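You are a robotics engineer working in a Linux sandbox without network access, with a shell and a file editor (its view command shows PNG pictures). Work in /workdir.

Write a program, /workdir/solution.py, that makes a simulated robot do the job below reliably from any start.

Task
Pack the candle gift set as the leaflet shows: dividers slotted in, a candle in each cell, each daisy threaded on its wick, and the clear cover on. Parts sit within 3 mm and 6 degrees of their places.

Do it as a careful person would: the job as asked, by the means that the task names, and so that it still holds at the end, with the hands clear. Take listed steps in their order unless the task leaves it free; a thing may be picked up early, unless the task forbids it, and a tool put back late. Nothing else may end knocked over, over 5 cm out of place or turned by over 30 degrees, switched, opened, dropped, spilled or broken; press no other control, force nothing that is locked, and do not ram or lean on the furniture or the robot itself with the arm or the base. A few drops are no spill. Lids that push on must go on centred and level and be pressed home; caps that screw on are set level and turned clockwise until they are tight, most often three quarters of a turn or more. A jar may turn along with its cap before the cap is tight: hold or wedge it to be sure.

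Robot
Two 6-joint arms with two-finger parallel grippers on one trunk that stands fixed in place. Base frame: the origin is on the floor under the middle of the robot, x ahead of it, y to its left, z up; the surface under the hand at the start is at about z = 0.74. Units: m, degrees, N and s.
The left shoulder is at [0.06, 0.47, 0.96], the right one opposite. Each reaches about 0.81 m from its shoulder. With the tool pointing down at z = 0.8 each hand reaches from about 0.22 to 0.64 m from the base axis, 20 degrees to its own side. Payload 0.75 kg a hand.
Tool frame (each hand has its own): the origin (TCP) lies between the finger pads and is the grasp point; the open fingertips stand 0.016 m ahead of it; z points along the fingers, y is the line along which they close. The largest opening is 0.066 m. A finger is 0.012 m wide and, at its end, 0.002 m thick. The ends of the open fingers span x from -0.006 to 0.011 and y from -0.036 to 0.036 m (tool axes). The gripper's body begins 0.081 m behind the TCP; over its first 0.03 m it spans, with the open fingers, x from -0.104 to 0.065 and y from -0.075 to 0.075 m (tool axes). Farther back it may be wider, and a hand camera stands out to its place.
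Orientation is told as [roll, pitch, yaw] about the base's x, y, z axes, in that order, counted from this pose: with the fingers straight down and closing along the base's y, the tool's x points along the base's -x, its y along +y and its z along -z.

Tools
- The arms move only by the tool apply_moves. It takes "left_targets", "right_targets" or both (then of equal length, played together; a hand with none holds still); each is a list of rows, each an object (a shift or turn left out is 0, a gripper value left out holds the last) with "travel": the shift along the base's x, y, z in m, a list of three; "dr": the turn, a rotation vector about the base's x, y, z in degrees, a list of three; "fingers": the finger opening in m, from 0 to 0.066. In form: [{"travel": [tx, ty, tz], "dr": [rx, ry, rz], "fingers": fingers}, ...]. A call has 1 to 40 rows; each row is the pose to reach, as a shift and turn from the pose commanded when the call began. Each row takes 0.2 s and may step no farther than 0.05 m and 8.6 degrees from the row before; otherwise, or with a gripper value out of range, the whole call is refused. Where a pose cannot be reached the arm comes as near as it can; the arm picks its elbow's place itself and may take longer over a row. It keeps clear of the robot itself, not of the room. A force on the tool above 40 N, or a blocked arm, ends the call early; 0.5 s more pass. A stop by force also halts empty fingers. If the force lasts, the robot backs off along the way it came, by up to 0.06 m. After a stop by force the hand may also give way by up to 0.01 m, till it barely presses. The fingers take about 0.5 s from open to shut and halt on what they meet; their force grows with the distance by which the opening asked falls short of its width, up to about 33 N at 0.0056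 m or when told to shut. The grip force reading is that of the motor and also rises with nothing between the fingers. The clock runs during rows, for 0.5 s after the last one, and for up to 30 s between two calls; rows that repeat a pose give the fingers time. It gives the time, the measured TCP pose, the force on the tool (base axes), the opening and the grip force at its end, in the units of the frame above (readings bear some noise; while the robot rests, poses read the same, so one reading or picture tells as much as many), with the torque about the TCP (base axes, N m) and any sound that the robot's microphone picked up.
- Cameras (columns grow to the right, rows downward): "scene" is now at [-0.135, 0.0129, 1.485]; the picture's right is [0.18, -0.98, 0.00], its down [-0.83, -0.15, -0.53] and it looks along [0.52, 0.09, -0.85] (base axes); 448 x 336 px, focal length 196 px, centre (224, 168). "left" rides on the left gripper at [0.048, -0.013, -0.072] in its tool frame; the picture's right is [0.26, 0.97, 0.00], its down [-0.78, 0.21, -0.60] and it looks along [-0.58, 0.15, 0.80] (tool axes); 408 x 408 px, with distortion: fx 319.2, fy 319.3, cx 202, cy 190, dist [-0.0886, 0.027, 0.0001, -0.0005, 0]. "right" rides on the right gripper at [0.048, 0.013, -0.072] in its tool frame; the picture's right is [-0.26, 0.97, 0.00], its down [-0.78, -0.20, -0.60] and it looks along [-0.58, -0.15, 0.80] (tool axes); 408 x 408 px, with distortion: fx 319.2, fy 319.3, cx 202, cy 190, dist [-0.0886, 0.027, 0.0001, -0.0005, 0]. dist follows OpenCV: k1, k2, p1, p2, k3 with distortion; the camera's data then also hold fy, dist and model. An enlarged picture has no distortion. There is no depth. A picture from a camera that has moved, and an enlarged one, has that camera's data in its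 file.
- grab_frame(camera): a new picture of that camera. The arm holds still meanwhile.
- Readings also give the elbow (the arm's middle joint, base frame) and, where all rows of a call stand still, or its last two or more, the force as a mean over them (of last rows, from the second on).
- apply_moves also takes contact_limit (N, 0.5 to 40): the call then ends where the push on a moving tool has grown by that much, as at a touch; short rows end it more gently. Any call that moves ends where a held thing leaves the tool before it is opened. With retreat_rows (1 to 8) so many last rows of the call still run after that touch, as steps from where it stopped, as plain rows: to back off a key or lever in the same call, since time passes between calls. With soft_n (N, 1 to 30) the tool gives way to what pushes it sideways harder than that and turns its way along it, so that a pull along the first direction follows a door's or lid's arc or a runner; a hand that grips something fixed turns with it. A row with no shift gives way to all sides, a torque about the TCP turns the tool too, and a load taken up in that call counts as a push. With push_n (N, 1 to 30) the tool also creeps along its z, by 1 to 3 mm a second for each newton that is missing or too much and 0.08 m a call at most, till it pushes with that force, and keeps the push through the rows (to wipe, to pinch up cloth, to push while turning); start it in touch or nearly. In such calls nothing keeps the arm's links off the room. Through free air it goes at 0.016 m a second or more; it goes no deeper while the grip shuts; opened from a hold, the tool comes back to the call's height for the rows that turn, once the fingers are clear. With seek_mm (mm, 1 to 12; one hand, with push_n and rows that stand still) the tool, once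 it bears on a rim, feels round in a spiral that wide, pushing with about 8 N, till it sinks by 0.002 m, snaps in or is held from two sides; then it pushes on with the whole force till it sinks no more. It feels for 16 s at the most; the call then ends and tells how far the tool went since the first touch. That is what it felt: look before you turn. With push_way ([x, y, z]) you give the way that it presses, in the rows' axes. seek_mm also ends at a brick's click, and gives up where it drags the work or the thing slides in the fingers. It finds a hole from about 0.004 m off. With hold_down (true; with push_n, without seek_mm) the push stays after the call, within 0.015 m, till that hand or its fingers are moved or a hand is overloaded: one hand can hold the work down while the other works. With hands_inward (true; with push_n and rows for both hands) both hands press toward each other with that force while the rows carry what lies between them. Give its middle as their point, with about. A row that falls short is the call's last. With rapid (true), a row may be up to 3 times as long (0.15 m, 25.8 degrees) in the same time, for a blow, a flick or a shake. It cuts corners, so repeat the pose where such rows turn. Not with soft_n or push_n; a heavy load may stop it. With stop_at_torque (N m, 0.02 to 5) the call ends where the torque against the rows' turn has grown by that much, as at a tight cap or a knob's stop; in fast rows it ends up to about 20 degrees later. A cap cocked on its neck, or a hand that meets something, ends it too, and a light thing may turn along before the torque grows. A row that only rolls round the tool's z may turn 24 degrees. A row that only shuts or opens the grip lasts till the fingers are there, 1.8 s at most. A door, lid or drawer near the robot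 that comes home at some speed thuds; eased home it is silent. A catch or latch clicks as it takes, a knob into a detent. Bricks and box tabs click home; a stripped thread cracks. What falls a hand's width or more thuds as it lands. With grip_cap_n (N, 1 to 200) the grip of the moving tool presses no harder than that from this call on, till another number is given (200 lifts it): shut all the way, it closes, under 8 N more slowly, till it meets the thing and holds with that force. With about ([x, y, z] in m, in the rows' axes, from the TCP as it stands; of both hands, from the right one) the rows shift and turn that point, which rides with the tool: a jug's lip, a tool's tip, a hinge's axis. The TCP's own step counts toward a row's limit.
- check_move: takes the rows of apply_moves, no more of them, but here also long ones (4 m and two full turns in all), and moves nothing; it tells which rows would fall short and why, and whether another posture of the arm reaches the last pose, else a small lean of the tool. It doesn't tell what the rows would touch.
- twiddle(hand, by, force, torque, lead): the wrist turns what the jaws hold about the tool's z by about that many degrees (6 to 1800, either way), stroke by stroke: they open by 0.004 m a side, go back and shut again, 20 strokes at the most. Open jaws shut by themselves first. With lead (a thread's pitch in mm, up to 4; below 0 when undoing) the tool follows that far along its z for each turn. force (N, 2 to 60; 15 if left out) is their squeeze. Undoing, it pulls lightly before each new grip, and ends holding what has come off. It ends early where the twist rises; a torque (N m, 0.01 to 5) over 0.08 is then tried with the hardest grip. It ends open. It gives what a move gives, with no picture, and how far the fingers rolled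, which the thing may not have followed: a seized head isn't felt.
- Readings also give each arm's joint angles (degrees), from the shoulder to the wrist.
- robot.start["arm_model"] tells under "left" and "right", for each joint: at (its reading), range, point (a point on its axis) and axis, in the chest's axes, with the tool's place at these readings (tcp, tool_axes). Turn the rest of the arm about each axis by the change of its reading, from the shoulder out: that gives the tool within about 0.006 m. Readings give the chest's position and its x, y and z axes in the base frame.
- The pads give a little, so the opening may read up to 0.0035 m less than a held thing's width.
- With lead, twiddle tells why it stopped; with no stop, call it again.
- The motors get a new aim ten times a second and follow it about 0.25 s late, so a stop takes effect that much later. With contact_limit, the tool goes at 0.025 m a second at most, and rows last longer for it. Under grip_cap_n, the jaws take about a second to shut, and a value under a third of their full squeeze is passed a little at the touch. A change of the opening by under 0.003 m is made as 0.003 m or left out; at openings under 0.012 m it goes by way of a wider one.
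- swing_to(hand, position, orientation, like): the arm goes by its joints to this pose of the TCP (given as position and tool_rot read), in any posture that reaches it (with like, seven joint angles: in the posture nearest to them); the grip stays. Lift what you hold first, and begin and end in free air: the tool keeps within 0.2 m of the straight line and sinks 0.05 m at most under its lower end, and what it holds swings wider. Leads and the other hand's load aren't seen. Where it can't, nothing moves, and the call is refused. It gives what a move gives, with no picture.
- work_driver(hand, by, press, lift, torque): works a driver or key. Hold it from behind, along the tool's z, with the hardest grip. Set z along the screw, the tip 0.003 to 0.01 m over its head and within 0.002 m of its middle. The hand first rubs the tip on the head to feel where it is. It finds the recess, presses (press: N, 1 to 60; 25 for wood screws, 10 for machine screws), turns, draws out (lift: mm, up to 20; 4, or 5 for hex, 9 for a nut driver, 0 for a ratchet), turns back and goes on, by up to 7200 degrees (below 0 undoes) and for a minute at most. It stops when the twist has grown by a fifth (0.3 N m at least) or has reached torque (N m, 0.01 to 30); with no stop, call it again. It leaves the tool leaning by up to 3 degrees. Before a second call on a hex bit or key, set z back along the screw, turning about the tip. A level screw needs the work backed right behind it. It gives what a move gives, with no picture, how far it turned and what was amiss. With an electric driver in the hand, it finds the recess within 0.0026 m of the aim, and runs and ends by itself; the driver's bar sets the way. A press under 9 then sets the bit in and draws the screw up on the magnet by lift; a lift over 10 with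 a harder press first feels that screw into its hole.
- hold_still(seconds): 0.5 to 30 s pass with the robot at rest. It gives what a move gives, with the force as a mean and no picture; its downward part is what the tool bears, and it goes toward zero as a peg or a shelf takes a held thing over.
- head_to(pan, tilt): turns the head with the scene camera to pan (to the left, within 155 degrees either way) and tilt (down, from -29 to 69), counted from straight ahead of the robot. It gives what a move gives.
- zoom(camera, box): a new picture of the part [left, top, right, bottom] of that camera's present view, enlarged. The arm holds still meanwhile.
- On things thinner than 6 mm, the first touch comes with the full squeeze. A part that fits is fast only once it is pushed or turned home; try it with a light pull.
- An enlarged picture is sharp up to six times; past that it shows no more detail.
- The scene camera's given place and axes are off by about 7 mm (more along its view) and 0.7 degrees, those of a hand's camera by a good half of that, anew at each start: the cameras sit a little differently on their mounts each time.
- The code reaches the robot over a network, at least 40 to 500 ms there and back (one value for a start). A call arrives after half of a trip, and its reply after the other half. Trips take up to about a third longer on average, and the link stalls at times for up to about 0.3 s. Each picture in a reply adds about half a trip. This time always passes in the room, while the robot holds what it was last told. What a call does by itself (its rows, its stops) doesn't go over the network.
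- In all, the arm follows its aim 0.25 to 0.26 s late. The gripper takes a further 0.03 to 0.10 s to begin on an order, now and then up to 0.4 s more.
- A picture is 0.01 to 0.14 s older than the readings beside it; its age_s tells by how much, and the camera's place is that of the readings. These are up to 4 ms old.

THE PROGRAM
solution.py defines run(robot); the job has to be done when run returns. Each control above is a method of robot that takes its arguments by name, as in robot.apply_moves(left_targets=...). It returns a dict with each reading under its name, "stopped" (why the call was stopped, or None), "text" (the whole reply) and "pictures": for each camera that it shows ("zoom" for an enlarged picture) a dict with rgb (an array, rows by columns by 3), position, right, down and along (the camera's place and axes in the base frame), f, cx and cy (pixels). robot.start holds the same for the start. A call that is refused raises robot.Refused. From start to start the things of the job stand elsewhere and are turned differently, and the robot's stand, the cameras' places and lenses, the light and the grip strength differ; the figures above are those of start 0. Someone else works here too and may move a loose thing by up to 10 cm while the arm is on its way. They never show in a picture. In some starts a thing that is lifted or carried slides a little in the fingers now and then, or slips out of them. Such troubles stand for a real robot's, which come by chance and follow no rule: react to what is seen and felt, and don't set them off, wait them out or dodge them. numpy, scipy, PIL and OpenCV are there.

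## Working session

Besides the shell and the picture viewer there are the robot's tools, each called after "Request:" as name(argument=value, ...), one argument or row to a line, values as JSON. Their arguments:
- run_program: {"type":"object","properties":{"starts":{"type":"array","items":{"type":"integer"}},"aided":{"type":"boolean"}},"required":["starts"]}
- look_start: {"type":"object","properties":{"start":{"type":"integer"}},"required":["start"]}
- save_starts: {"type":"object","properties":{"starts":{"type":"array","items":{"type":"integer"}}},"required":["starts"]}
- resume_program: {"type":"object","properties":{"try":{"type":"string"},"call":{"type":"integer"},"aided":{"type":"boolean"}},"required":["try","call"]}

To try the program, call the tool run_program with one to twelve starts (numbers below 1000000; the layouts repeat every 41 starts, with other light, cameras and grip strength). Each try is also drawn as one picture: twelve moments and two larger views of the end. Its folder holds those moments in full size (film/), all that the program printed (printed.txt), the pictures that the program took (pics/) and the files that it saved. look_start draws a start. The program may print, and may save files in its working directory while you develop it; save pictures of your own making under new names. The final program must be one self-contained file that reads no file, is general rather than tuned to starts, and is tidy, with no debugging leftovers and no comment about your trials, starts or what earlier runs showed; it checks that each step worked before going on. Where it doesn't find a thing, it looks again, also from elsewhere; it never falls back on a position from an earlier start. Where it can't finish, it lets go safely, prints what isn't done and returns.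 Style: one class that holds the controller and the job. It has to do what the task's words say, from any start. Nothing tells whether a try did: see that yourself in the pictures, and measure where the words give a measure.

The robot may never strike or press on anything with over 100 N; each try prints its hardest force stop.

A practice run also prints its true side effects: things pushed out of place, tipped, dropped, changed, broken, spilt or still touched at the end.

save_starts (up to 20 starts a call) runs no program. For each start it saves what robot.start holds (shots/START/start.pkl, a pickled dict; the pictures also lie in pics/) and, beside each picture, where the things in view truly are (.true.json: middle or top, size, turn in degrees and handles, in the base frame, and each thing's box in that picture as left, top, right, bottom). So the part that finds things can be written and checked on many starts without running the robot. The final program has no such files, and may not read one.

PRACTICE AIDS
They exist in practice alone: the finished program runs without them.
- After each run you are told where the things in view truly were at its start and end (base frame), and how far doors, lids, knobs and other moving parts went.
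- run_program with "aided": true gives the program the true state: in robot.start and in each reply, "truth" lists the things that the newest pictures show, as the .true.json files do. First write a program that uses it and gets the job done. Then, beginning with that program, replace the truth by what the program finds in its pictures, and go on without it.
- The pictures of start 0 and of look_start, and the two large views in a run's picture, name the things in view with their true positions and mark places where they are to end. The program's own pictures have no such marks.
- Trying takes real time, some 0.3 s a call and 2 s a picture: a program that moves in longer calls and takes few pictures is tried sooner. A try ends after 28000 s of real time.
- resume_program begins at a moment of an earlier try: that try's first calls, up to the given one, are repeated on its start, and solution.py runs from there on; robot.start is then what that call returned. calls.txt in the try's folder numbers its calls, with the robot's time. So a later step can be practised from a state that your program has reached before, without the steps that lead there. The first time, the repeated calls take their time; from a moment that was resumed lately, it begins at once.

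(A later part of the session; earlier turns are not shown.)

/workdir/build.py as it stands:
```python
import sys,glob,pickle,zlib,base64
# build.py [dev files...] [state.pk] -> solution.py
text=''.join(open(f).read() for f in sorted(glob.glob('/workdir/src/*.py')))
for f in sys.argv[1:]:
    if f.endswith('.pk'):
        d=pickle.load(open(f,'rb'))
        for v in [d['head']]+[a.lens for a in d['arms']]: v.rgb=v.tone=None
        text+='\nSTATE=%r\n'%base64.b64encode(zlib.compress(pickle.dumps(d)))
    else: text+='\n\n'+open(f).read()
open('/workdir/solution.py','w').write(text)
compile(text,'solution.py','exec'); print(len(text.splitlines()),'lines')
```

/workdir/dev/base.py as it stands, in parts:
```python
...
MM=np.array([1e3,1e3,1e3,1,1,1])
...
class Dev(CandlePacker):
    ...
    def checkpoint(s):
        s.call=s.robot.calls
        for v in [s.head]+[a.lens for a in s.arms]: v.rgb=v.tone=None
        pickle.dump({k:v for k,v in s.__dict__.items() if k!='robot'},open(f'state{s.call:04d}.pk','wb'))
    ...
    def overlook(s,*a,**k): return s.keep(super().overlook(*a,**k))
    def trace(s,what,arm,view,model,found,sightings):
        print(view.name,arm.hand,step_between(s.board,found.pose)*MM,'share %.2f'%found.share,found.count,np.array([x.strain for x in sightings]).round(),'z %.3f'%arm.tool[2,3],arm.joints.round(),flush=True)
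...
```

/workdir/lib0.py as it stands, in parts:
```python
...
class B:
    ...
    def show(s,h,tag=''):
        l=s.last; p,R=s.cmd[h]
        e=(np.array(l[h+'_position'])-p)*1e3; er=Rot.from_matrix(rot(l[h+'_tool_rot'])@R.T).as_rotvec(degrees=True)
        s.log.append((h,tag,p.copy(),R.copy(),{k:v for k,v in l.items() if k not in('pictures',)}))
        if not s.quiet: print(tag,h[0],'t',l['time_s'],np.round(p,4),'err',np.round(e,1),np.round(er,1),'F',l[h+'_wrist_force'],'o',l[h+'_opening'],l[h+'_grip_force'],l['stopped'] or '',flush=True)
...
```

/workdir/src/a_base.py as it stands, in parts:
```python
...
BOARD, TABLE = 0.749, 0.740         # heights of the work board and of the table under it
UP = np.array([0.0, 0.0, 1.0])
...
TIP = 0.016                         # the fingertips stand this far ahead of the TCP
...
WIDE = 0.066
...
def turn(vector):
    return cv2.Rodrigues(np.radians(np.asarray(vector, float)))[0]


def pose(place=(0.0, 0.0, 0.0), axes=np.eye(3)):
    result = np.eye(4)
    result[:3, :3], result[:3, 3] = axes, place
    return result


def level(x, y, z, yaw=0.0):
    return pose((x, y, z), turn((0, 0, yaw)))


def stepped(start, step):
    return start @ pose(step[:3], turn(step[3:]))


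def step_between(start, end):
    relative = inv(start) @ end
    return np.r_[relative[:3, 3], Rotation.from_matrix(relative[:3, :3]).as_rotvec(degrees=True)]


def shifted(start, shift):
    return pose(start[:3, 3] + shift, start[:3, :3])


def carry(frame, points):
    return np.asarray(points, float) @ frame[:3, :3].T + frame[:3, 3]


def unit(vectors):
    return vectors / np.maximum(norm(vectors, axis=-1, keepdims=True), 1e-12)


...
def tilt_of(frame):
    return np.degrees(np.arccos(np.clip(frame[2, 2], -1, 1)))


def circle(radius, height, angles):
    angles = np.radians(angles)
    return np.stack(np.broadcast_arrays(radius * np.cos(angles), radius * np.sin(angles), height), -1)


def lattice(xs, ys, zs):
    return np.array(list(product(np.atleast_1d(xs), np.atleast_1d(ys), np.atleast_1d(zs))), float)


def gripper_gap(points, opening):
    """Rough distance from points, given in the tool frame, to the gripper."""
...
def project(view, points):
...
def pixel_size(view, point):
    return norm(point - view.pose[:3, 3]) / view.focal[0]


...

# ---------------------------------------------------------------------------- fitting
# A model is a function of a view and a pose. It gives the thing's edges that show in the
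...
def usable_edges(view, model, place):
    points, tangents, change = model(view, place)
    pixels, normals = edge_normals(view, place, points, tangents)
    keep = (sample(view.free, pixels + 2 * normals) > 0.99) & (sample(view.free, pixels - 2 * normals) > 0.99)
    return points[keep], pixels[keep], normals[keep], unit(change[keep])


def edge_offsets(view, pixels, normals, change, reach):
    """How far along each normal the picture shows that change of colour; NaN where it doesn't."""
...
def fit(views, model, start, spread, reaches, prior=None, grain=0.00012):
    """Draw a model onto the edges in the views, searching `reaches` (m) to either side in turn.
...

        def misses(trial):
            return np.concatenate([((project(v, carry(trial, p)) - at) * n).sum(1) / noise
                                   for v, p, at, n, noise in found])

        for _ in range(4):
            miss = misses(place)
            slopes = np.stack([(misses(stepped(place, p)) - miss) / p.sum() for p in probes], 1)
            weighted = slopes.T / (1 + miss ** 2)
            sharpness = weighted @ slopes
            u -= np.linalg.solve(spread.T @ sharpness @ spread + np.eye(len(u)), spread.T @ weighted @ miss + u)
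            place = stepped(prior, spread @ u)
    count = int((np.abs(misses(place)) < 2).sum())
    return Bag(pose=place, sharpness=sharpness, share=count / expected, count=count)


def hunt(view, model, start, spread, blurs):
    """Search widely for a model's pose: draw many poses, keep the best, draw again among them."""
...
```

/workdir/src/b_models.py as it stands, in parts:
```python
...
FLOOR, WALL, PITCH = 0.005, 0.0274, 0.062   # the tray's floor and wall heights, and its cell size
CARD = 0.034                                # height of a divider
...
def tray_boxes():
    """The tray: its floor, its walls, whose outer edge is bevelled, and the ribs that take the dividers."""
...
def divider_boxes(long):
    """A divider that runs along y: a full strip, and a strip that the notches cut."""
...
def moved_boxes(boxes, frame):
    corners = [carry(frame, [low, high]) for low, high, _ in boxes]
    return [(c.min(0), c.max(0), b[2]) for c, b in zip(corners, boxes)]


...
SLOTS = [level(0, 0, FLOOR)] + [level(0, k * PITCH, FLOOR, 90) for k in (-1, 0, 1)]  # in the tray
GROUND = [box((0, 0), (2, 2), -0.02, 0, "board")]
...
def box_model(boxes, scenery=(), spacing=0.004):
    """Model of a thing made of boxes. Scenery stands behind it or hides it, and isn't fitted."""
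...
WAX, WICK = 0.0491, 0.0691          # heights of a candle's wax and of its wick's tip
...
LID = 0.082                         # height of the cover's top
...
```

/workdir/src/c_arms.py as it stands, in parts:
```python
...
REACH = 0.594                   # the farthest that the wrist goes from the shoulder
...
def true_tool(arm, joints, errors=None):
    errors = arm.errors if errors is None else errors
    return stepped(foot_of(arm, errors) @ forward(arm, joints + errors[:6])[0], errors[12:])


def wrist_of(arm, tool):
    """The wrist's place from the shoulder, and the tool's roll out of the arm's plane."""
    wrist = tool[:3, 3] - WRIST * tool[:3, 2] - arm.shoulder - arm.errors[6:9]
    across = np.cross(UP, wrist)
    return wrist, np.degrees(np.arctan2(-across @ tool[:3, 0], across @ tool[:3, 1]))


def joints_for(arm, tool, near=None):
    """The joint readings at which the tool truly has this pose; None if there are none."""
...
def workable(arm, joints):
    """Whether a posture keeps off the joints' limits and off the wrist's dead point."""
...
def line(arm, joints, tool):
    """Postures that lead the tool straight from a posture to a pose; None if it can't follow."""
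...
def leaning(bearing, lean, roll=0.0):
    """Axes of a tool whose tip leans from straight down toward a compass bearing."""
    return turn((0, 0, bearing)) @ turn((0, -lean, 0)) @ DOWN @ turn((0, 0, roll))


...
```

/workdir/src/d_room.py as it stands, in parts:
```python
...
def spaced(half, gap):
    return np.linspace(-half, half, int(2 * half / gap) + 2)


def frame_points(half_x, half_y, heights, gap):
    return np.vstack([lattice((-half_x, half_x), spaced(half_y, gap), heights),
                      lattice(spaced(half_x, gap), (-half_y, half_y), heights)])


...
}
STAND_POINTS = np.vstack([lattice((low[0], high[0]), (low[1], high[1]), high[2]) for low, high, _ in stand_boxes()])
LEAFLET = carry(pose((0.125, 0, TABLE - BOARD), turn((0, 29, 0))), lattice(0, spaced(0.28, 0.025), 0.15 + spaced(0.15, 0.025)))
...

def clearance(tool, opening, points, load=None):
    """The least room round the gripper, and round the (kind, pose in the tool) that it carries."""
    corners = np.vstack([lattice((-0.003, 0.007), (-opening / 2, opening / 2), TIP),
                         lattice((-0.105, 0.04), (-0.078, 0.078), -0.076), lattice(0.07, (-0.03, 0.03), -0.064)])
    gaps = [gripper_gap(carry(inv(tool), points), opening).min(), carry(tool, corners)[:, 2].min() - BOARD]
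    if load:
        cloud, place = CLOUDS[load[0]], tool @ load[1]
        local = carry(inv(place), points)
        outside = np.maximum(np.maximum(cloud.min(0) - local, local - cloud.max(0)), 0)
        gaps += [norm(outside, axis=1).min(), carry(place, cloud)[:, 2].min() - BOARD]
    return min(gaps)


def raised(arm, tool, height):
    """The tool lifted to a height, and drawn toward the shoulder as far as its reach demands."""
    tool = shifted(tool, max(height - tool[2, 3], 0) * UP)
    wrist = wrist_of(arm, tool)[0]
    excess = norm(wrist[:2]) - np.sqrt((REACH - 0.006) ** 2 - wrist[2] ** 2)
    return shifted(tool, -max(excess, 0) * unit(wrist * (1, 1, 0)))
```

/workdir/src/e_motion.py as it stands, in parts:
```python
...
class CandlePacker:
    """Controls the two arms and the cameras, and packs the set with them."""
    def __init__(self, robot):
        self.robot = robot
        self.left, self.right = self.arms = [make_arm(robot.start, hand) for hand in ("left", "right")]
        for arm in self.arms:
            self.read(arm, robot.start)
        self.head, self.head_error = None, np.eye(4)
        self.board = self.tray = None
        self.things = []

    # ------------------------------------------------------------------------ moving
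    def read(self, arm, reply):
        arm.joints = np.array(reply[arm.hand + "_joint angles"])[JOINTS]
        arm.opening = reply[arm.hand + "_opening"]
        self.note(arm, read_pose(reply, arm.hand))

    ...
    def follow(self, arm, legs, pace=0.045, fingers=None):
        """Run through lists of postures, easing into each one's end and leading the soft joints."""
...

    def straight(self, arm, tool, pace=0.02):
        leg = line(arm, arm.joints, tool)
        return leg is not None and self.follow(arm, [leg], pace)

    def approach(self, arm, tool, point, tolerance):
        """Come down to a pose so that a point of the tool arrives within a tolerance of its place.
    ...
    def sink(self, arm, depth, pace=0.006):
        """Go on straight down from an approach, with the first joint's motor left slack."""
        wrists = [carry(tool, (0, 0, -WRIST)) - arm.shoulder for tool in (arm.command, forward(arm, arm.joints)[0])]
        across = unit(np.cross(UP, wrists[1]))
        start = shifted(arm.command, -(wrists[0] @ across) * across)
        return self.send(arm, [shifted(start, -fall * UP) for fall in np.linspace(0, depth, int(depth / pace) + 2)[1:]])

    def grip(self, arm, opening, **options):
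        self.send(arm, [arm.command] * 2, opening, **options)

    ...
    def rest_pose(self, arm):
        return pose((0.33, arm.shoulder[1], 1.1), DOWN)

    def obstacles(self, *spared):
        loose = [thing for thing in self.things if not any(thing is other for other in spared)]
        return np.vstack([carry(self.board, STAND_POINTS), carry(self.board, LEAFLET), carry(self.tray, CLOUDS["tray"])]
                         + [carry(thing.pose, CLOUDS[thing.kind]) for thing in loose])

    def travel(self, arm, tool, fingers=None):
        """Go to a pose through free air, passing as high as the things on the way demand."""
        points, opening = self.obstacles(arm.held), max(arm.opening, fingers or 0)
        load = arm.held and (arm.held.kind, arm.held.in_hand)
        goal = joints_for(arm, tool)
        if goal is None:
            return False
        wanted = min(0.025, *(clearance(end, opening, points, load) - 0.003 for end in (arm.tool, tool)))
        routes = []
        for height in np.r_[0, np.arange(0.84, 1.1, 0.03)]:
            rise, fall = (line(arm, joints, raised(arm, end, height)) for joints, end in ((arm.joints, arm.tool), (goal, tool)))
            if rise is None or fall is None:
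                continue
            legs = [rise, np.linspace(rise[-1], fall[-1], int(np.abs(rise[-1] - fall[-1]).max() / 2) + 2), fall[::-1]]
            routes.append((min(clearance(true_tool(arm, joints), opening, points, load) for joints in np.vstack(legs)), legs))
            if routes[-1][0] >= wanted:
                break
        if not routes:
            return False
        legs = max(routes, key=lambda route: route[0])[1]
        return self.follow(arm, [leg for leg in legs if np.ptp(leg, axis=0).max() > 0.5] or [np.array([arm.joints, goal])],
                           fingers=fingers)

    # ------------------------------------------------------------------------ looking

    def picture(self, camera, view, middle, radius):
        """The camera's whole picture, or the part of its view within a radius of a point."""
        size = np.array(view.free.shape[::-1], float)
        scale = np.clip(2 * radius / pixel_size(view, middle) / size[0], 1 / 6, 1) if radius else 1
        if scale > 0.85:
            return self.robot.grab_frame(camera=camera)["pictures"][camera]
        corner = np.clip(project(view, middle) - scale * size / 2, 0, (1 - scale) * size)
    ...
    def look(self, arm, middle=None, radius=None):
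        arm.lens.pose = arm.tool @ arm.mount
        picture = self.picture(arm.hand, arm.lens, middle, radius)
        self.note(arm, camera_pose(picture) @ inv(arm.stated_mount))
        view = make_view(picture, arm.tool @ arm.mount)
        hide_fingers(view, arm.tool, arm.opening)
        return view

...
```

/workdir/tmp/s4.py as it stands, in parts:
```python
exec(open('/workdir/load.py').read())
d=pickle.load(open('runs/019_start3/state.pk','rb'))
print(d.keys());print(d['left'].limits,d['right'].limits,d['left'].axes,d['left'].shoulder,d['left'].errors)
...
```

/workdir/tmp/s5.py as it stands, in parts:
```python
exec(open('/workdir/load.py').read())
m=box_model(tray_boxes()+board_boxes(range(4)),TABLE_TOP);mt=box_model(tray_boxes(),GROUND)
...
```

View /workdir/tmp/a.png

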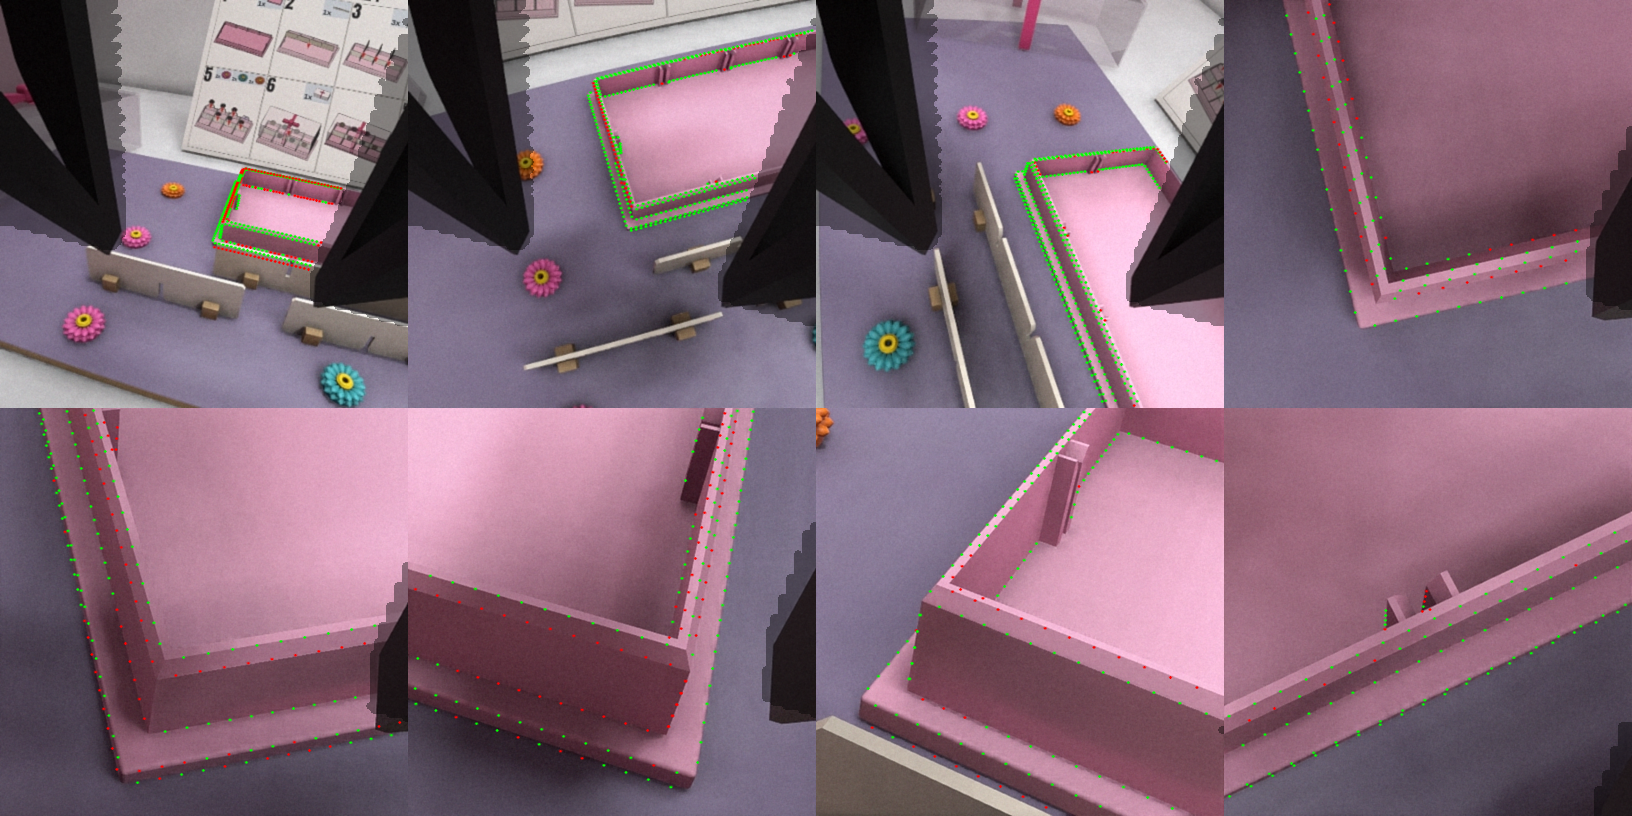

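```bash
cd /workdir; python3 - <<'E'
p='/workdir/src/a_base.py';s=open(p).read()
s=s.replace('''            weighted = slopes.T / (1 + miss ** 2)
''','''            weighted = slopes.T / (1 + miss ** 2) * min(1, 30 / len(miss))     # neighbouring points err alike
''')
s=s.replace('''def carry(frame, points):''','''def twisted(frame, angle):
    return stepped(frame, (0, 0, 0, 0, 0, angle))


def untwisted(frame, like):
    """The frame, turned about its own z to lie nearest to another."""
    return twisted(frame, step_between(frame, like)[5])


def carry(frame, points):''')
s=s.replace('''# ---------------------------------------------------------------------------- fitting''','''def hide_points(view, points):
    outline = cv2.convexHull(np.clip(project(view, points), -2000, 2000).astype(np.int32))
    cv2.fillConvexPoly(view.free, outline, 0)
    cv2.polylines(view.free, [outline], True, 0, 5)


# ---------------------------------------------------------------------------- fitting''')
s+='''

def find(views, model, start, spread, blur, grain=0.00012):
    """Hunt for a model in the first view, from a given blur down, and then fit it to all views."""
    place = hunt(views[0], model, start, spread, blur * np.array([1, 0.5, 0.25, 0.15]))
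    return fit(views, model, place, spread, blur * np.array([0.4, 0.2, 0.12]), start, grain)


def leeway(place, pivot, shifts, turns, spin=0.0, axes=np.eye(3)):
    """The spread of a pose that may shift along and turn about axes through a pivot, and spin about its own z."""
    local = place[:3, :3].T @ axes
    spread = np.block([[local * shifts, np.radians(np.cross(pivot, local.T).T) * turns], [0 * local, local * turns]])
    return np.c_[spread, (0, 0, 0, 0, 0, spin)]
'''
open(p,'w').write(s)

p='/workdir/src/d_room.py';s=open(p).read()
old=s[s.index('ROUND = '):s.index('STAND_POINTS')]
new='''def grasps(points, leans, bearing=90):
    """Poses, in a thing's frame, of a tool that has its fingertips at one of some points."""
    return [pose(point - leaning(bearing, lean) @ (0.002 + 0.006 * np.sin(np.radians(lean)), 0, TIP), leaning(bearing, lean))
            for point, lean in product(np.array(points, float), leans)]


ROUND = np.arange(0, 360, 30)
LEANS = (0, 8, 15, 22, 28, 35, -10, -20)
# For each kind of thing: points on its surface; the middle and radius of what is looked at; its grasps and
# the turns that leave it the same; the opening to come with, the openings that hold it, and the force to use;
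# the height above its place at which it is looked at, and the height and tolerance at which it is lined up.
KINDS = {
    "long divider": Bag(
        cloud=lattice((-0.0015, 0.0015), spaced(0.123, 0.008), (0, CARD)), middle=CARD / 2 * UP, radius=None,
        grasps=grasps([(0, 0.022, 0.022)], LEANS), spins=(0, 180), opening=0.02, widths=(-1, 0.005), force=200,
        hover=0.04, gate=0.026, tolerance=0.0005),
    "short divider": Bag(
        cloud=lattice((-0.0015, 0.0015), spaced(0.061, 0.008), (0, CARD)), middle=CARD / 2 * UP, radius=None,
        grasps=grasps([(0, -0.03, 0.022), (0, 0.024, 0.022)], LEANS), spins=(0, 180), opening=0.02,
        widths=(-1, 0.005), force=200, hover=0.05, gate=0.037, tolerance=0.0005),
    "candle": Bag(
        cloud=np.vstack([circle(0.013, 0, ROUND[::2]), circle(0.0195, 0.021, ROUND), circle(0.021, 0.04, ROUND),
                         circle(0.0227, 0.055, ROUND), WICK * UP]), middle=0.045 * UP, radius=0.04,
        grasps=grasps([0.038 * UP], LEANS + (45,)), spins=range(0, 360, 15), opening=0.06, widths=(0.034, 0.048),
        force=200, hover=0.045, gate=0.006, tolerance=0.001),
    "daisy": Bag(
        cloud=np.vstack([circle(0.013, 0, ROUND), circle(0.0135, 0.007, ROUND), 0.009 * UP]), middle=0.008 * UP,
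        radius=0.022, grasps=grasps([0.001 * UP], LEANS), spins=range(0, 360, 15), opening=0.038,
        widths=(0.02, 0.031), force=15, hover=0.05, gate=0.023, tolerance=0.0005),
    "cover": Bag(
        cloud=np.vstack([frame_points(0.069, 0.131, (0, 0.04, LID), 0.015), lattice(0, spaced(0.038, 0.015), 0.101),
                         lattice(spaced(0.05, 0.025), spaced(0.11, 0.025), LID)]), middle=LID * UP, radius=None,
        grasps=grasps([0.085 * UP], LEANS), spins=(0, 180), opening=0.05, widths=(0.014, 0.026), force=200,
        hover=0.085, gate=0.028, tolerance=0.001),
}
TRAY_POINTS = frame_points(0.0645, 0.1265, WALL, 0.008)
'''
s=s.replace(old,new)
old=s[s.index('def clearance'):s.index('def raised')]
new='''def clearance(tool, opening, points, load=None, graze=0.0):
    """The least room round the gripper and the thing that it carries; the fingertips may go `graze` lower."""
    tips = carry(tool, lattice((-0.003, 0.007), (-opening / 2, opening / 2), TIP))
    body = carry(tool, np.vstack([lattice((-0.105, 0.04), (-0.078, 0.078), -0.076), lattice(0.07, (-0.03, 0.03), -0.064)]))
    gaps = [gripper_gap(carry(inv(tool), points), opening).min(), tips[:, 2].min() + graze - BOARD, body[:, 2].min() - BOARD]
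    if load:
        cloud, place = KINDS[load.kind].cloud, tool @ load.in_hand
        local = carry(inv(place), points)
        outside = np.maximum(np.maximum(cloud.min(0) - local, local - cloud.max(0)), 0)
        gaps += [norm(outside, axis=1).min(), carry(place, cloud)[:, 2].min() - BOARD]
    return min(gaps)


'''
s=s.replace(old,new)
s+='''

def best_pose(arm, tools, opening, points, rise):
    """Of some tool poses, the one with most room and the easiest posture from which the arm can also rise."""
    rated = []
    for tool in tools:
        wrist, roll = wrist_of(arm, shifted(tool, rise * UP))
        if norm(wrist) < REACH - 0.002:
            aside = abs(unit(np.cross(UP, wrist)) @ tool[:3, 2])
            room = min(clearance(tool, opening, points, graze=0.02), 0.008)
            rated.append(Bag(tool=tool, room=room, merit=room - 1.5e-5 * abs(roll) - 0.004 * aside))
    for option in sorted(rated, key=lambda option: -option.merit):
        if option.room > 0 and all(workable(arm, joints_for(arm, shifted(option.tool, up * UP))) for up in (0, rise)):
            return option
    return None


# The leaflet: the cells from the far right to the near left, with each one's candle and daisy.
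CELLS = [(1, -3, "lilac", None), (-1, -3, "ivory", "orange"), (1, -1, "ivory", "pink"), (-1, -1, "ivory", "teal"),
         (1, 1, "ivory", "teal"), (-1, 1, "ivory", "pink"), (1, 3, "ivory", "orange"), (-1, 3, "lilac", None)]


def list_goals():
    """What is to go where in the tray, in the leaflet's order."""
    def goal(kind, colour, place, base=None):
        return Bag(kind=kind, colour=colour, place=place, base=base, thing=None)

    dividers = [goal("short divider" if k else "long divider", "card", slot) for k, slot in enumerate(SLOTS)]
    candles = [goal("candle", wax, level(x * PITCH / 2, y * PITCH / 2, FLOOR)) for x, y, wax, _ in CELLS]
    daisies = [goal("daisy", cell[3], shifted(base.place, WAX * UP), base) for cell, base in zip(CELLS, candles) if cell[3]]
    return dividers + candles + daisies + [goal("cover", "ribbon", level(0, 0, FLOOR))]
'''
open(p,'w').write(s)

p='/workdir/src/b_models.py';s=open(p).read()
s+='''

@lru_cache(maxsize=None)
def model_of(kind, colour, resting=True):
    if colour == "card":
        return box_model(divider_boxes(kind == "long divider"), GROUND if resting else (), 0.002)
    return cover_model if kind == "cover" else {"candle": candle_model, "daisy": daisy_model}[kind](colour)


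@lru_cache(maxsize=None)
def tray_model(slots):
    dividers = [part for k in slots for part in moved_boxes(divider_boxes(k == 0), SLOTS[k])]
    return box_model(tray_boxes() + dividers, GROUND)
'''
open(p,'w').write(s)

p='/workdir/src/e_motion.py';s=open(p).read()
s=s.replace('''        self.things = []
''','''        self.things, self.goals = [], list_goals()
''')
old=s[s.index('    def obstacles'):s.index('    # ------------------------------------------------------------------------ looking')]
new='''    def obstacles(self, *spared):
        loose = [thing for thing in self.things if not any(thing is other for other in spared)]
        return np.vstack([carry(self.board, STAND_POINTS), carry(self.board, LEAFLET), carry(self.tray, TRAY_POINTS)]
                         + [carry(thing.pose, KINDS[thing.kind].cloud) for thing in loose])

    def travel(self, arm, tool, fingers=None):
        """Go to a pose through free air, passing as high as the things on the way demand."""
        points, opening = self.obstacles(arm.held), max(arm.opening, fingers or 0)
        goal, routes = joints_for(arm, tool), []
        for height in np.arange(min(arm.tool[2, 3], tool[2, 3]), 1.12, 0.02) if goal is not None else ():
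            rise, fall = (line(arm, joints, raised(arm, end, height)) for joints, end in ((arm.joints, arm.tool), (goal, tool)))
            if rise is None or fall is None:
                continue
            cross = np.linspace(rise[-1], fall[-1], int(np.abs(rise[-1] - fall[-1]).max() / 2) + 2)
            room = min(clearance(true_tool(arm, joints), opening, points, arm.held) for joints in cross)
            routes.append((room, [leg for leg in (rise, cross, fall[::-1]) if np.ptp(leg, axis=0).max() > 0.5]))
            if room > 0.018:
                break
        if not routes:
            return False
        return self.follow(arm, max(routes, key=lambda route: route[0])[1] or [np.array([arm.joints, goal])], fingers=fingers)

    def park(self, arm):
        if norm((arm.tool - self.rest_pose(arm))[:3, 3]) > 0.05:
            self.travel(arm, self.rest_pose(arm))

'''
s=s.replace(old,new)
s=s.replace('''    def straight(self, arm, tool, pace=0.02):
        leg = line(arm, arm.joints, tool)
        return leg is not None and self.follow(arm, [leg], pace)''','''    def straight(self, arm, tool, pace=0.02, fingers=None):
        leg = line(arm, arm.joints, tool)
        return leg is not None and self.follow(arm, [leg], pace, fingers)''')
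open(p,'w').write(s)
E
cat > src/f_job.py <<'E'

    # ------------------------------------------------------------------------ finding things by hand

    def masked(self, view, *spared):
        """The view without what the things, other than dividers in their slots, may hide."""
        view = Bag(**{**vars(view), "free": view.free.copy()})
        slotted = [goal.thing for goal in self.goals[:4]]
        for thing in self.things:
            if not any(thing is other for other in slotted + list(spared)):
                hide_points(view, carry(thing.pose, KINDS[thing.kind].cloud))
        return view

    def locate(self, view, thing, doubt):
        """Find a resting thing within about `doubt` of where it was thought to be."""
        kind = KINDS[thing.kind]
        tilt = 5 if tilt_of(thing.pose) > 10 else 2 if thing.kind == "cover" else 0.2
        spread = leeway(thing.pose, kind.middle, (doubt, doubt, 0.0003 * max(tilt, 4)), (tilt, tilt, 300 * doubt + tilt),
                        20 * (thing.kind == "candle"))
        found = find([view], model_of(thing.kind, thing.colour), thing.pose, spread, min(doubt, 0.004))
        self.trace("locate", view, model_of(thing.kind, thing.colour), thing.pose, found)
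        if found.share > 0.45:
            thing.pose = found.pose
        return found.share > 0.45

    def locate_held(self, arm, view):
        """Find how the held thing sits in the fingers."""
        thing = arm.held
        start, pivot = arm.tool @ thing.in_hand, carry(inv(thing.in_hand), (0.002, 0, 0.01))
        spread = leeway(start, pivot, (0.0015, 0.0003, 0.0015), (0.3, 2, 0.3), 10 * (thing.kind == "candle"), arm.tool[:3, :3])
        found = find([view], model_of(thing.kind, thing.colour, False), start, spread, 0.002)
        self.trace("held", view, model_of(thing.kind, thing.colour, False), start, found)
        if found.share > 0.4:
            thing.pose, thing.in_hand = found.pose, inv(arm.tool) @ found.pose
        return found.share > 0.4

    def locate_tray(self, view, doubt=0.002):
        model = tray_model(tuple(k for k in range(4) if self.goals[k].thing))
        pivot = carry(inv(self.tray), view.pose[:3, 3] + 0.12 * view.pose[:3, 2])
        spread = leeway(self.tray, pivot, (doubt, doubt, 0.001), (0.2, 0.2, 300 * doubt))
        view = self.masked(view)
        found = find([view], model, self.tray, spread, max(doubt, 0.003))
        self.trace("tray", view, model, self.tray, found)
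        if found.share > 0.4:
            self.set_tray(found.pose)
        return found.share > 0.4

    def set_tray(self, tray):
        for goal in self.goals:
            if goal.thing:
                goal.thing.pose = tray @ inv(self.tray) @ goal.thing.pose
        self.tray = tray

    # ------------------------------------------------------------------------ picking and placing

    def place_of(self, goal):
        if goal.base:
            return stepped(goal.base.thing.pose, (0, 0, WAX, 0, 0, 0))
        return self.tray @ goal.place

    def plan(self, arm, thing, start, end, rise):
        """The best grasp by which an arm takes a thing from one pose to another."""
        kind, points, plans = KINDS[thing.kind], self.obstacles(thing), []
        for grasp in kind.grasps:
            lifted = 0.007 * (thing.kind == "daisy") * UP
            put = best_pose(arm, [twisted(shifted(end, lifted), spin) @ grasp for spin in kind.spins], kind.widths[1], points, rise)
            pick = put and best_pose(arm, [twisted(start, spin) @ grasp for spin in kind.spins], kind.opening, points, 0.045)
            if pick:
                plans.append(Bag(arm=arm, thing=thing, pick=pick.tool, end=put.tool @ inv(grasp),
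                                 merit=pick.merit + put.merit - 4e-5 * (180 - tilt_of(grasp))))
        return max(plans, key=lambda plan: plan.merit, default=None)

    def pick(self, plan):
        """Look at a thing from just short of the grasp, take it and lift it."""
        arm, thing, kind = plan.arm, plan.thing, KINDS[plan.thing.kind]
        self.park(self.right if arm is self.left else self.left)
        before = thing.pose
        if not (self.travel(arm, raised(arm, stepped(plan.pick, (0, 0, -0.05, 0, 0, 0)), 0), WIDE)
                and self.locate(self.look(arm, carry(thing.pose, kind.middle), kind.radius), thing, 0.005)):
            return False
        now = untwisted(thing.pose, before) if len(kind.spins) > 2 else thing.pose
        tool = now @ inv(before) @ plan.pick
        if not self.straight(arm, tool, 0.012, kind.opening):
            return False
        self.trace("at grasp", arm, tool)
        self.grip(arm, 0, grip_cap_n=kind.force)
        self.trace("gripped", arm, tool)
        if not kind.widths[0] < arm.opening < kind.widths[1]:
            return False
        thing.in_hand, arm.held = inv(arm.tool) @ thing.pose, thing
        thing.in_hand[1, 3] -= carry(thing.in_hand, carry(inv(thing.pose), tool[:3, 3]))[1]
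        tool = shifted(arm.tool, 0.03 * UP)
        through = self.straight(arm, tool)
        self.trace("lifted", arm, tool)
        return through

    def release(self, arm):
        thing, kind = arm.held, KINDS[arm.held.kind]
        thing.pose, arm.held = arm.tool @ thing.in_hand, None
        self.grip(arm, min(arm.opening + 0.01, WIDE))
        self.straight(arm, shifted(arm.tool, 0.02 * UP))
        self.straight(arm, raised(arm, stepped(arm.tool, (0, 0, -0.03, 0, 0, 0)), 0), fingers=WIDE)

    def deliver(self, plan, goal):
        """Bring the held thing over its place, line it up by sight and lower it home."""
        arm, thing, kind = plan.arm, plan.thing, KINDS[plan.thing.kind]

        def tool_at(place, height):
            held = arm.tool @ thing.in_hand
            spins = [untwisted(place, held)] if len(kind.spins) > 2 else [twisted(place, spin) for spin in kind.spins]
            return shifted(max(spins, key=lambda end: np.trace(end[:3, :3].T @ held[:3, :3])), height * UP) @ inv(thing.in_hand)

        hover = shifted(plan.end @ inv(untwisted(thing.in_hand, inv(plan.pick) @ thing.pose) if len(kind.spins) > 2 else thing.in_hand), kind.hover * UP)
        if not self.travel(arm, hover):
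            return False
        self.trace("hover", arm, hover)
        view = self.look(arm)
        self.locate_held(arm, view)
        if goal and goal.base:
            hide_points(view, carry(thing.pose, kind.cloud))
            self.locate(view, goal.base.thing, 0.002)
        elif goal:
            self.locate_tray(view)
        place = self.place_of(goal) if goal else plan.end
        gate = tool_at(place, kind.gate if goal else 0.004)
        if not self.approach(arm, gate, thing.in_hand[:3, 3], kind.tolerance if goal else 0.003):
            return False
        self.trace("gate", arm, gate)
        self.look(arm)
        above = (arm.tool @ thing.in_hand - place)[2, 3]
        self.sink(arm, above + (-0.005 if goal and goal.base else 0.003))
        self.trace("sunk", arm, tool_at(place, 0))
        self.look(arm)
        self.release(arm)
        if goal and goal.base:
            thing.pose = place
        view = self.look(arm)
        self.locate(view, thing, 0.002)
        if goal:
            goal.thing = thing
            self.locate_tray(view)
        return True

    def relay_spots(self, thing, arms):
        """Free places on the board that the arms reach, the best first."""
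        spots = carry(self.board, lattice(np.arange(-0.195, 0.07, 0.015), np.arange(-0.375, 0.38, 0.015), 0))
        points = self.obstacles(thing)
        room = norm(spots[:, None, :2] - points[:, :2], axis=2).min(1)
        far = np.max([norm(spots - arm.shoulder, axis=1) for arm in arms], axis=0)
        near = np.min([norm(spots - arm.shoulder, axis=1) for arm in arms], axis=0)
        merit = np.minimum(room, 0.045) - 0.3 * np.maximum(far - 0.6, 0) - 0.3 * np.maximum(0.5 - near, 0) - 0.01 * far
        outside = (np.abs(carry(inv(self.tray), spots)[:, :2]) > (0.09, 0.15)).any(1)
        return [pose(spots[k]) for k in np.argsort(-merit) if room[k] > 0.025 and outside[k]]

    def fill(self, goal):
        """Bring a thing of the right kind and colour to a goal, by way of a free spot if need be."""
        used = [other.thing for other in self.goals]
        things = [thing for thing in self.things if (thing.kind, thing.colour) == (goal.kind, goal.colour)
                  and not any(thing is other for other in used)]
        things.sort(key=lambda thing: (tilt_of(thing.pose) > 10, norm(thing.pose[:3, 3] - self.place_of(goal)[:3, 3])))
        end, rise = self.place_of(goal), KINDS[goal.kind].hover
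        for thing in things:
            plans = [plan for arm in self.arms if (plan := self.plan(arm, thing, thing.pose, end, rise))]
            if plans:
                plan = max(plans, key=lambda plan: plan.merit)
                return self.pick(plan) and self.deliver(plan, goal)
            fetcher = min(self.arms, key=lambda arm: norm(thing.pose[:3, 3] - arm.shoulder))
            for spot in self.relay_spots(thing, (fetcher, self.left))[:30:3]:
                first = self.plan(self.left, thing, spot, end, rise) and self.plan(fetcher, thing, thing.pose, spot, rise)
                if first:
                    return self.pick(first) and self.deliver(first, None) and self.fill(goal)
        return False
E
python3 - <<'E'
p='/workdir/dev/base.py';s=open(p).read()
old=s[s.index("    def trace(s,what"):]
new='''    def trace(s,what,*a):
        if what=='study':
            arm,view,model,found,sightings=a
            if VERBOSE>1: print(view.name,arm.hand,step_between(s.board,found.pose)*MM,'share %.2f'%found.share,found.count,np.array([x.strain for x in sightings]).round(),flush=True)
        elif what=='miss': print('     miss',a[0]*1e3,a[1],flush=True)
        elif isinstance(a[0],Bag) and hasattr(a[0],'hand'):
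            arm,tool=a;w=arm.hand+'_';l=s.robot.last
            print(f'  c{s.robot.calls} t{s.robot.t:.0f} {arm.hand} {what}',(arm.tool-tool)[:3,3]*1e3,tool[:3,:3]@step_between(tool,arm.tool)[3:],'lean %.0f'%(180-tilt_of(tool)),'open %.1f'%(arm.opening*1e3),l.get(w+'grip_force'),l.get(w+'wrist_force'),flush=True)
        elif isinstance(a[0],Bag) and hasattr(a[0],'rgb'):
            view,model,start,found=a
            print(f'  v{view.name} {what} %.2f'%found.share,found.count,(found.pose-start)[:3,3]*1e3,start[:3,:3]@step_between(start,found.pose)[3:],flush=True)
            s.m=getattr(s,'m',0)+1;cv2.imwrite(f'f{s.m:03d}_v{view.name}_{what}.jpg',draw(view,model,found.pose),[cv2.IMWRITE_JPEG_QUALITY,92])
        else: print(' ',what,*a,flush=True)
VERBOSE=1
def draw(v,model,T):
    im=(v.rgb*(0.7+0.3*v.free[...,None])).astype(np.uint8)
    p,px,n,ch=usable_edges(v,model,T)
    if len(p):
        off=edge_offsets(v,px,n,ch,max(2,0.0004/pixel_size(v,T[:3,3])))
        for a,o in zip(px,off): cv2.circle(im,(int(a[0]*16),int(a[1]*16)),12,(0,255,0) if abs(o)<max(.7,.00024/pixel_size(v,T[:3,3])) else (255,0,0),-1,cv2.LINE_AA,4)
    return np.ascontiguousarray((im[::-1,::-1] if len(im)==408 else im)[...,::-1])
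KIND=lambda n:'candle' if 'candle' in n else 'daisy' if 'daisy' in n else 'cover' if 'cover' in n else n
'''
s=s.replace(old,new)
open(p,'w').write(s)
E
cat > dev/t26.py <<'E'
def patch(s):
    s.robot.calls=46;s.goals=list_goals();s.n=24
    for t in s.things:
        if 'divider' in t.kind: t.colour='card';t.pose=level(*t.pose[:3,3])
        if t.truth['tilt']>60:
            R=turn((0,0,t.truth['yaw']))@turn((80,0,0));t.pose=pose(carry(t.pose,(0,0,.0345))-R[:,2]*.0345,R)
    s.things.append(Bag(kind='cover',colour='ribbon',pose=level(0.544,0.538,.747,-104.7)))
def run(robot):
    s=Dev(robot);patch(s)
    for g in s.goals[:2]:
        print(g.kind,g.colour,s.fill(g),s.robot.t);s.checkpoint()
E
cat > tmp/s6.py <<'E'
exec(open('/workdir/load.py').read())
exec(open('dev/t26.py').read())
s=CandlePacker.__new__(CandlePacker);s.__dict__.update(pickle.load(open('runs/019_start3/state.pk','rb')));s.robot=Bag();patch(s)
def pick(plan):
    T=plan.pick;print('   pick',plan.arm.hand,plan.thing.kind,plan.thing.pose[:3,3]*1e3,'merit %.1f'%(plan.merit*1e3),'lean %.0f'%(180-tilt_of(T)),joints_for(plan.arm,T).round(),joints_for(plan.arm,plan.end@inv(inv(T)@untwisted(plan.thing.pose,T)) ) is not None,plan.end[:3,3]*1e3);return True
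def deliver(plan,goal):
    plan.thing.pose=s.place_of(goal) if goal else plan.end
    if goal: goal.thing=plan.thing
    return True
s.pick=pick;s.deliver=deliver
for g in s.goals:
    t=time.time();print(g.kind,g.colour);print('   ',s.fill(g),'%.1f s'%(time.time()-t))
E
python3 tmp/s6.py
```

```text
long divider card
   pick left long divider [414.9  149.04 749.  ] merit 14.6 lean 0 [ 47.  41.  81.   1.  56. -43.] True [521.9  149.04 754.  ]
    True 0.1 s
short divider card
   pick left short divider [373.9  149.04 749.  ] merit 14.7 lean 0 [ 46.  31. 100.   1.  47. -44.] False [521.9   87.04 754.  ]
    True 0.1 s
short divider card
   pick left short divider [373.9  304.04 749.  ] merit 14.6 lean 0 [ 35.  22. 117.   1.  39. -55.] True [521.9  149.04 754.  ]
    True 0.1 s
short divider card
   pick left short divider [373.9   -5.96 749.  ] merit 15.0 lean 0 [ 57.  53.  58.   1.  67. -33.] True [521.9  211.04 754.  ]
    True 0.1 s
candle lilac
   pick left candle [494.9  -69.96 748.5 ] merit 13.7 lean 35 [ 50.  62.  43.  12.  39. -20.] False [552.9   56.04 754.  ]
    True 0.1 s
candle ivory
   pick right candle [586.9  -50.96 748.5 ] merit 14.5 lean 28 [38. 55. 56. -0. 41. -1.] False [490.9   56.04 754.  ]
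    True 0.1 s
candle ivory
   pick left candle [419.9  -95.96 748.5 ] merit 14.2 lean 28 [58. 61. 43.  4. 46. -7.] False [552.9  118.04 754.  ]
    True 0.1 s
candle ivory
   pick left candle [ 328.9  -133.96  748.5 ] merit 14.4 lean 28 [67. 59. 47.  5. 44. -8.] True [490.9  118.04 754.  ]
    True 0.1 s
candle ivory
   pick right candle [ 538.9  -248.96  748.5 ] merit 16.0 lean 0 [24. 43. 74. -2. 63. -0.] True [326.9   -0.96 749.  ]
   pick left candle [326.9   -0.96 749.  ] merit 14.1 lean 28 [63. 35. 94. -4. 21.  7.] False [552.9  180.04 754.  ]
    True 0.5 s
candle ivory
   pick right candle [ 431.   -271.5   753.01] merit 8.4 lean 35 [  3.  34. 111.  45.  51.  50.] True [326.9   -0.96 749.  ]
   pick left candle [326.9   -0.96 749.  ] merit 14.3 lean 28 [63. 35. 94. -4. 21.  7.] True [490.9  180.04 754.  ]
    True 0.5 s
candle ivory
   pick right candle [ 615.53 -264.07  752.01] merit 8.3 lean 35 [ 3. 60. 56. 36. 70. 76.] True [326.9   -0.96 749.  ]
   pick left candle [326.9   -0.96 749.  ] merit 14.5 lean 0 [62. 51. 59.  1. 69.  2.] True [552.9  242.04 754.  ]
    True 0.5 s
candle lilac
   pick right candle [ 563.9  -128.96  748.5 ] merit 15.5 lean 8 [34. 54. 52. -1. 65. -3.] True [326.9   -0.96 749.  ]
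   pick left candle [326.9   -0.96 749.  ] merit 13.9 lean 22 [63. 37. 88. -2. 31.  5.] True [490.9  242.04 754.  ]
    True 0.5 s
daisy orange
   pick left daisy [530.9  348.04 748.5 ] merit 12.3 lean 8 [17. 37. 95.  1. 38. -0.] True [490.9   56.04 810.1 ]
    True 0.1 s
daisy pink
   pick left daisy [431.9  351.04 748.5 ] merit 12.1 lean 8 [ 21.  25. 119.   1.  26.  -3.] False [552.9  118.04 810.1 ]
    True 0.1 s
daisy teal
   pick left daisy [338.9  169.04 748.5 ] merit 12.2 lean 0 [ 50.  32. 104.   1.  42.  30.] True [490.9  118.04 810.1 ]
    True 0.1 s
daisy teal
   pick left daisy [315.9  117.04 748.5 ] merit 12.7 lean 0 [57. 36. 97.  1. 46. -5.] True [552.9  180.04 810.1 ]
    True 0.1 s
daisy pink
   pick left daisy [329.9  344.04 748.5 ] merit 12.8 lean 10 [ 29.  22. 125.   1.  41.  -1.] True [490.9  180.04 810.1 ]
    True 0.2 s
daisy orange
    False 0.0 s
cover ribbon
   pick left cover [544. 538. 747.] merit 14.9 lean 0 [ -6.  31.  86.   1.  61. -21.] True [521.9  149.04 754.  ]
    True 0.0 s
```

```bash
cd /workdir; python3 - <<'E'
p='/workdir/src/f_job.py';s=open(p).read()
s=s.replace("pick=pick.tool, end=put.tool @ inv(grasp),","pick=pick.tool, put=put.tool, end=end,")
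old=s[s.index("        hover = shifted(plan.end @"):s.index("        if not self.travel(arm, hover)")]
s=s.replace(old,'''        hover = shifted(plan.put, kind.hover * UP)
        if goal and goal.base:
            hover = shifted(plan.put, plan.end[:3, 3] - carry(plan.put, (0.018, 0, 0.068)))
''')
open(p,'w').write(s)
E
python3 build.py dev/base.py dev/t26.py runs/019_start3/state.pk
```

```text
1229 lines
```

Request:
resume_program(
  try="019_start3",
  call=46,
  aided=true,
)

```text
start 3: the program ran to its end; ended at 168 s after 34 calls; force stops 0; side effects: none; picture: runs/026_start3/film.png
truly, at the start (base frame, m): long divider middle [0.406, 0.13, 0.766], turned -90.0 degrees; short divider middle [0.365, 0.285, 0.766], turned -90.0 degrees; short divider middle [0.365, 0.13, 0.766], turned -90.0 degrees; short divider middle [0.365, -0.025, 0.766], turned -90.0 degrees; ivory tulip candle middle [0.53, -0.268, 0.783], turned 131.0 degrees; ivory tulip candle middle [0.32, -0.153, 0.783], turned 167.0 degrees; teal wax daisy middle [0.307, 0.098, 0.753], turned 118.0 degrees; ivory tulip candle middle [0.609, -0.317, 0.758], turned 4.0 degrees; pink wax daisy middle [0.423, 0.332, 0.753], turned 127.0 degrees; lilac tulip candle middle [0.486, -0.089, 0.783], turned -4.0 degrees; lilac tulip candle middle [0.555, -0.148, 0.783], turned 38.0 degrees; ivory tulip candle middle [0.428, -0.324, 0.759], turned 10.0 degrees; pink wax daisy middle [0.321, 0.325, 0.753], turned -136.0 degrees; ivory tulip candle middle [0.578, -0.07, 0.783], turned 145.0 degrees; teal wax daisy middle [0.33, 0.15, 0.753], turned 70.0 degrees; ivory tulip candle middle [0.411, -0.115, 0.783], turned -19.0 degrees
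truly, at the end (base frame, m): long divider middle [0.517, 0.133, 0.782], turned -90.0 degrees; short divider middle [0.365, 0.285, 0.766], turned -90.0 degrees; short divider middle [0.515, 0.064, 0.792], turned 1.0 degrees; short divider middle [0.365, -0.025, 0.766], turned -90.0 degrees; ivory tulip candle middle [0.53, -0.268, 0.783], turned 131.0 degrees; ivory tulip candle middle [0.32, -0.153, 0.783], turned 167.0 degrees; teal wax daisy middle [0.307, 0.098, 0.753], turned 118.0 degrees; ivory tulip candle middle [0.609, -0.317, 0.758], turned 4.0 degrees; lilac tulip candle middle [0.486, -0.089, 0.783], turned -4.0 degrees; lilac tulip candle middle [0.555, -0.148, 0.783], turned 38.0 degrees; ivory tulip candle middle [0.428, -0.324, 0.759], turned 10.0 degrees; pink wax daisy middle [0.321, 0.325, 0.753], turned -136.0 degrees; ivory tulip candle middle [0.578, -0.07, 0.783], turned 145.0 degrees; teal wax daisy middle [0.33, 0.15, 0.753], turned 70.0 degrees; ivory tulip candle middle [0.411, -0.115, 0.783], turned -19.0 degrees; orange wax daisy middle [0.418, -0.05, 0.753], turned 56.0 degrees
  v024 locate 0.82 157 [ 0.2  -2.82 -1.15] [ 0.03 -0.18 -0.11]
  c49 t116 left at grasp [ 0.23  0.62 -0.13] [0.17 0.22 0.25] lean 0 open 20.5 0.1 [-0.4, -0.9, 1.6]
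  c50 t117 left gripped [-0.36  1.4  -1.94] [0.16 0.13 0.04] lean 0 open 1.7 21.5 [2.2, -0.1, 4.5]
  c51 t119 left lifted [ 1.26 -1.9  -1.06] [-0.07 -0.13 -0.03] lean 0 open 1.7 21.0 [0.0, -0.9, -4.2]
  c52 t121 left hover [ 0.7  -0.02 -0.68] [0.04 0.11 0.37] lean 0 open 1.7 21.1 [-8.3, 6.8, -1.0]
  v025 held 0.60 38 [ 0.34 -1.59 -0.23] [-0.97 -0.06  0.19]
  v025 tray 0.85 82 [ 0.08  2.93 -0.09] [ 0.03 -0.16 -0.09]
     miss [ 1.06 -0.6   0.18] [ 0.17  0.1  -0.03]
     miss [0.03 1.3  0.65] [0.38 0.49 0.1 ]
     miss [-0.7  -0.92 -0.53] [ 0.18  0.2  -0.01]
     miss [ 1.31 -0.28  2.68] [ 0.17  0.1  -0.03]
     miss [ 0.08 -0.33  1.48] [ 0.17  0.2  -0.02]
  c58 t134 left gate [ 0.24  0.21 -1.54] [ 0.17  0.2  -0.02] lean 1 open 1.7 21.1 [0.2, 0.2, 1.8]
  c60 t136 left sunk [ 1.15 -1.19  7.77] [-0.24 -0.29 -0.07] lean 1 open 1.7 20.8 [0.9, 1.5, 15.0]
  v028 locate 0.65 111 [-0.18  0.32 -0.79] [ 0.02  0.05 -0.43]
  v028 tray 0.70 229 [ 0.03 -3.23  0.01] [-0.06 -0.06  0.04]
long divider card True 142.3
  v029 locate 0.89 156 [ 0.16 -0.47 -1.35] [ 0.03 -0.2  -0.1 ]
  c68 t148 left at grasp [ 0.04  0.8  -1.25] [ 0.37  0.06 -0.11] lean 0 open 20.1 0.0 [0.4, 0.0, 1.5]
  c69 t149 left gripped [-0.83  0.47 -2.31] [-0.04  0.18 -0.23] lean 0 open 1.7 21.3 [0.2, -0.7, 2.8]
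  c70 t151 left lifted [ 0.8  -0.07 -1.25] [-0.06 -0.14  0.07] lean 0 open 1.7 21.3 [0.8, -0.9, -4.2]
  c71 t156 left hover [-0.96  0.69 -2.88] [ 0.29  0.32 -0.05] lean 0 open 1.7 21.2 [1.7, -1.7, 1.3]
  v030 held 0.24 14 [-3.3   0.11 -1.19] [ 0.02  0.49 -0.11]
  v030 tray 0.65 110 [ 0.28 -0.29 -0.68] [0.02 0.16 0.03]
     miss [-0.49  0.1   0.24] [0.24 0.11 0.02]
  c73 t159 left gate [ 0.37 -0.55 -0.19] [0.24 0.11 0.02] lean 0 open 1.7 21.0 [1.4, -1.4, 2.0]
  c75 t161 left sunk [ 2.26 -3.41 15.83] [-0.68 -0.98  0.2 ] lean 0 open 1.7 21.6 [-2.2, 0.4, 19.6]
  v033 locate 0.64 108 [ 0.07  0.58 -1.19] [ 0.08 -0.01  1.  ]
  v033 tray 0.46 199 [-0.01  0.12  0.61] [ 0.01 -0.04  0.1 ]
short divider card True 167.0
```

```bash
cd /workdir; cat > show.py <<'E'
import sys,glob,cv2,numpy as np,pickle,re
# show.py run [patterns...]  (fNNN overlays or vNNN raw views)
run=glob.glob(f'/workdir/runs/{sys.argv[1]}*')[0];ims=[];lab=[];cols=4;sz=None
for p in sys.argv[2:]:
    if p.startswith('cols='): cols=int(p[5:]);continue
    if p.startswith('size='): sz=int(p[5:]);continue
    for f in sorted(glob.glob(f'{run}/{p}*')):
        if f.endswith('.pkl'):
            im=np.asarray(pickle.load(open(f,'rb'))['picture']['rgb'])[...,::-1];im=im[::-1,::-1] if len(im)==408 else im
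        else: im=cv2.imread(f)
        if sz: im=cv2.resize(im,None,fx=sz/im.shape[1],fy=sz/im.shape[1],interpolation=cv2.INTER_AREA if sz<im.shape[1] else cv2.INTER_CUBIC)
        ims.append(im);lab.append(f.split('/')[-1][:-4])
h=max(i.shape[0] for i in ims);w=max(i.shape[1] for i in ims);M=np.zeros((h*((len(ims)+cols-1)//cols),w*min(cols,len(ims)),3),np.uint8)
for k,i in enumerate(ims):
    y,x=k//cols*h,k%cols*w;M[y:y+i.shape[0],x:x+i.shape[1]]=i;cv2.putText(M,lab[k],(x+2,y+12),0,.42,(0,255,255),1,cv2.LINE_AA)
cv2.imwrite('/workdir/tmp/a.png',M)
E
python3 show.py 026 f00[1-3] v026 v027 f00[4-8] v032 f010
```

```text
(no output)
```

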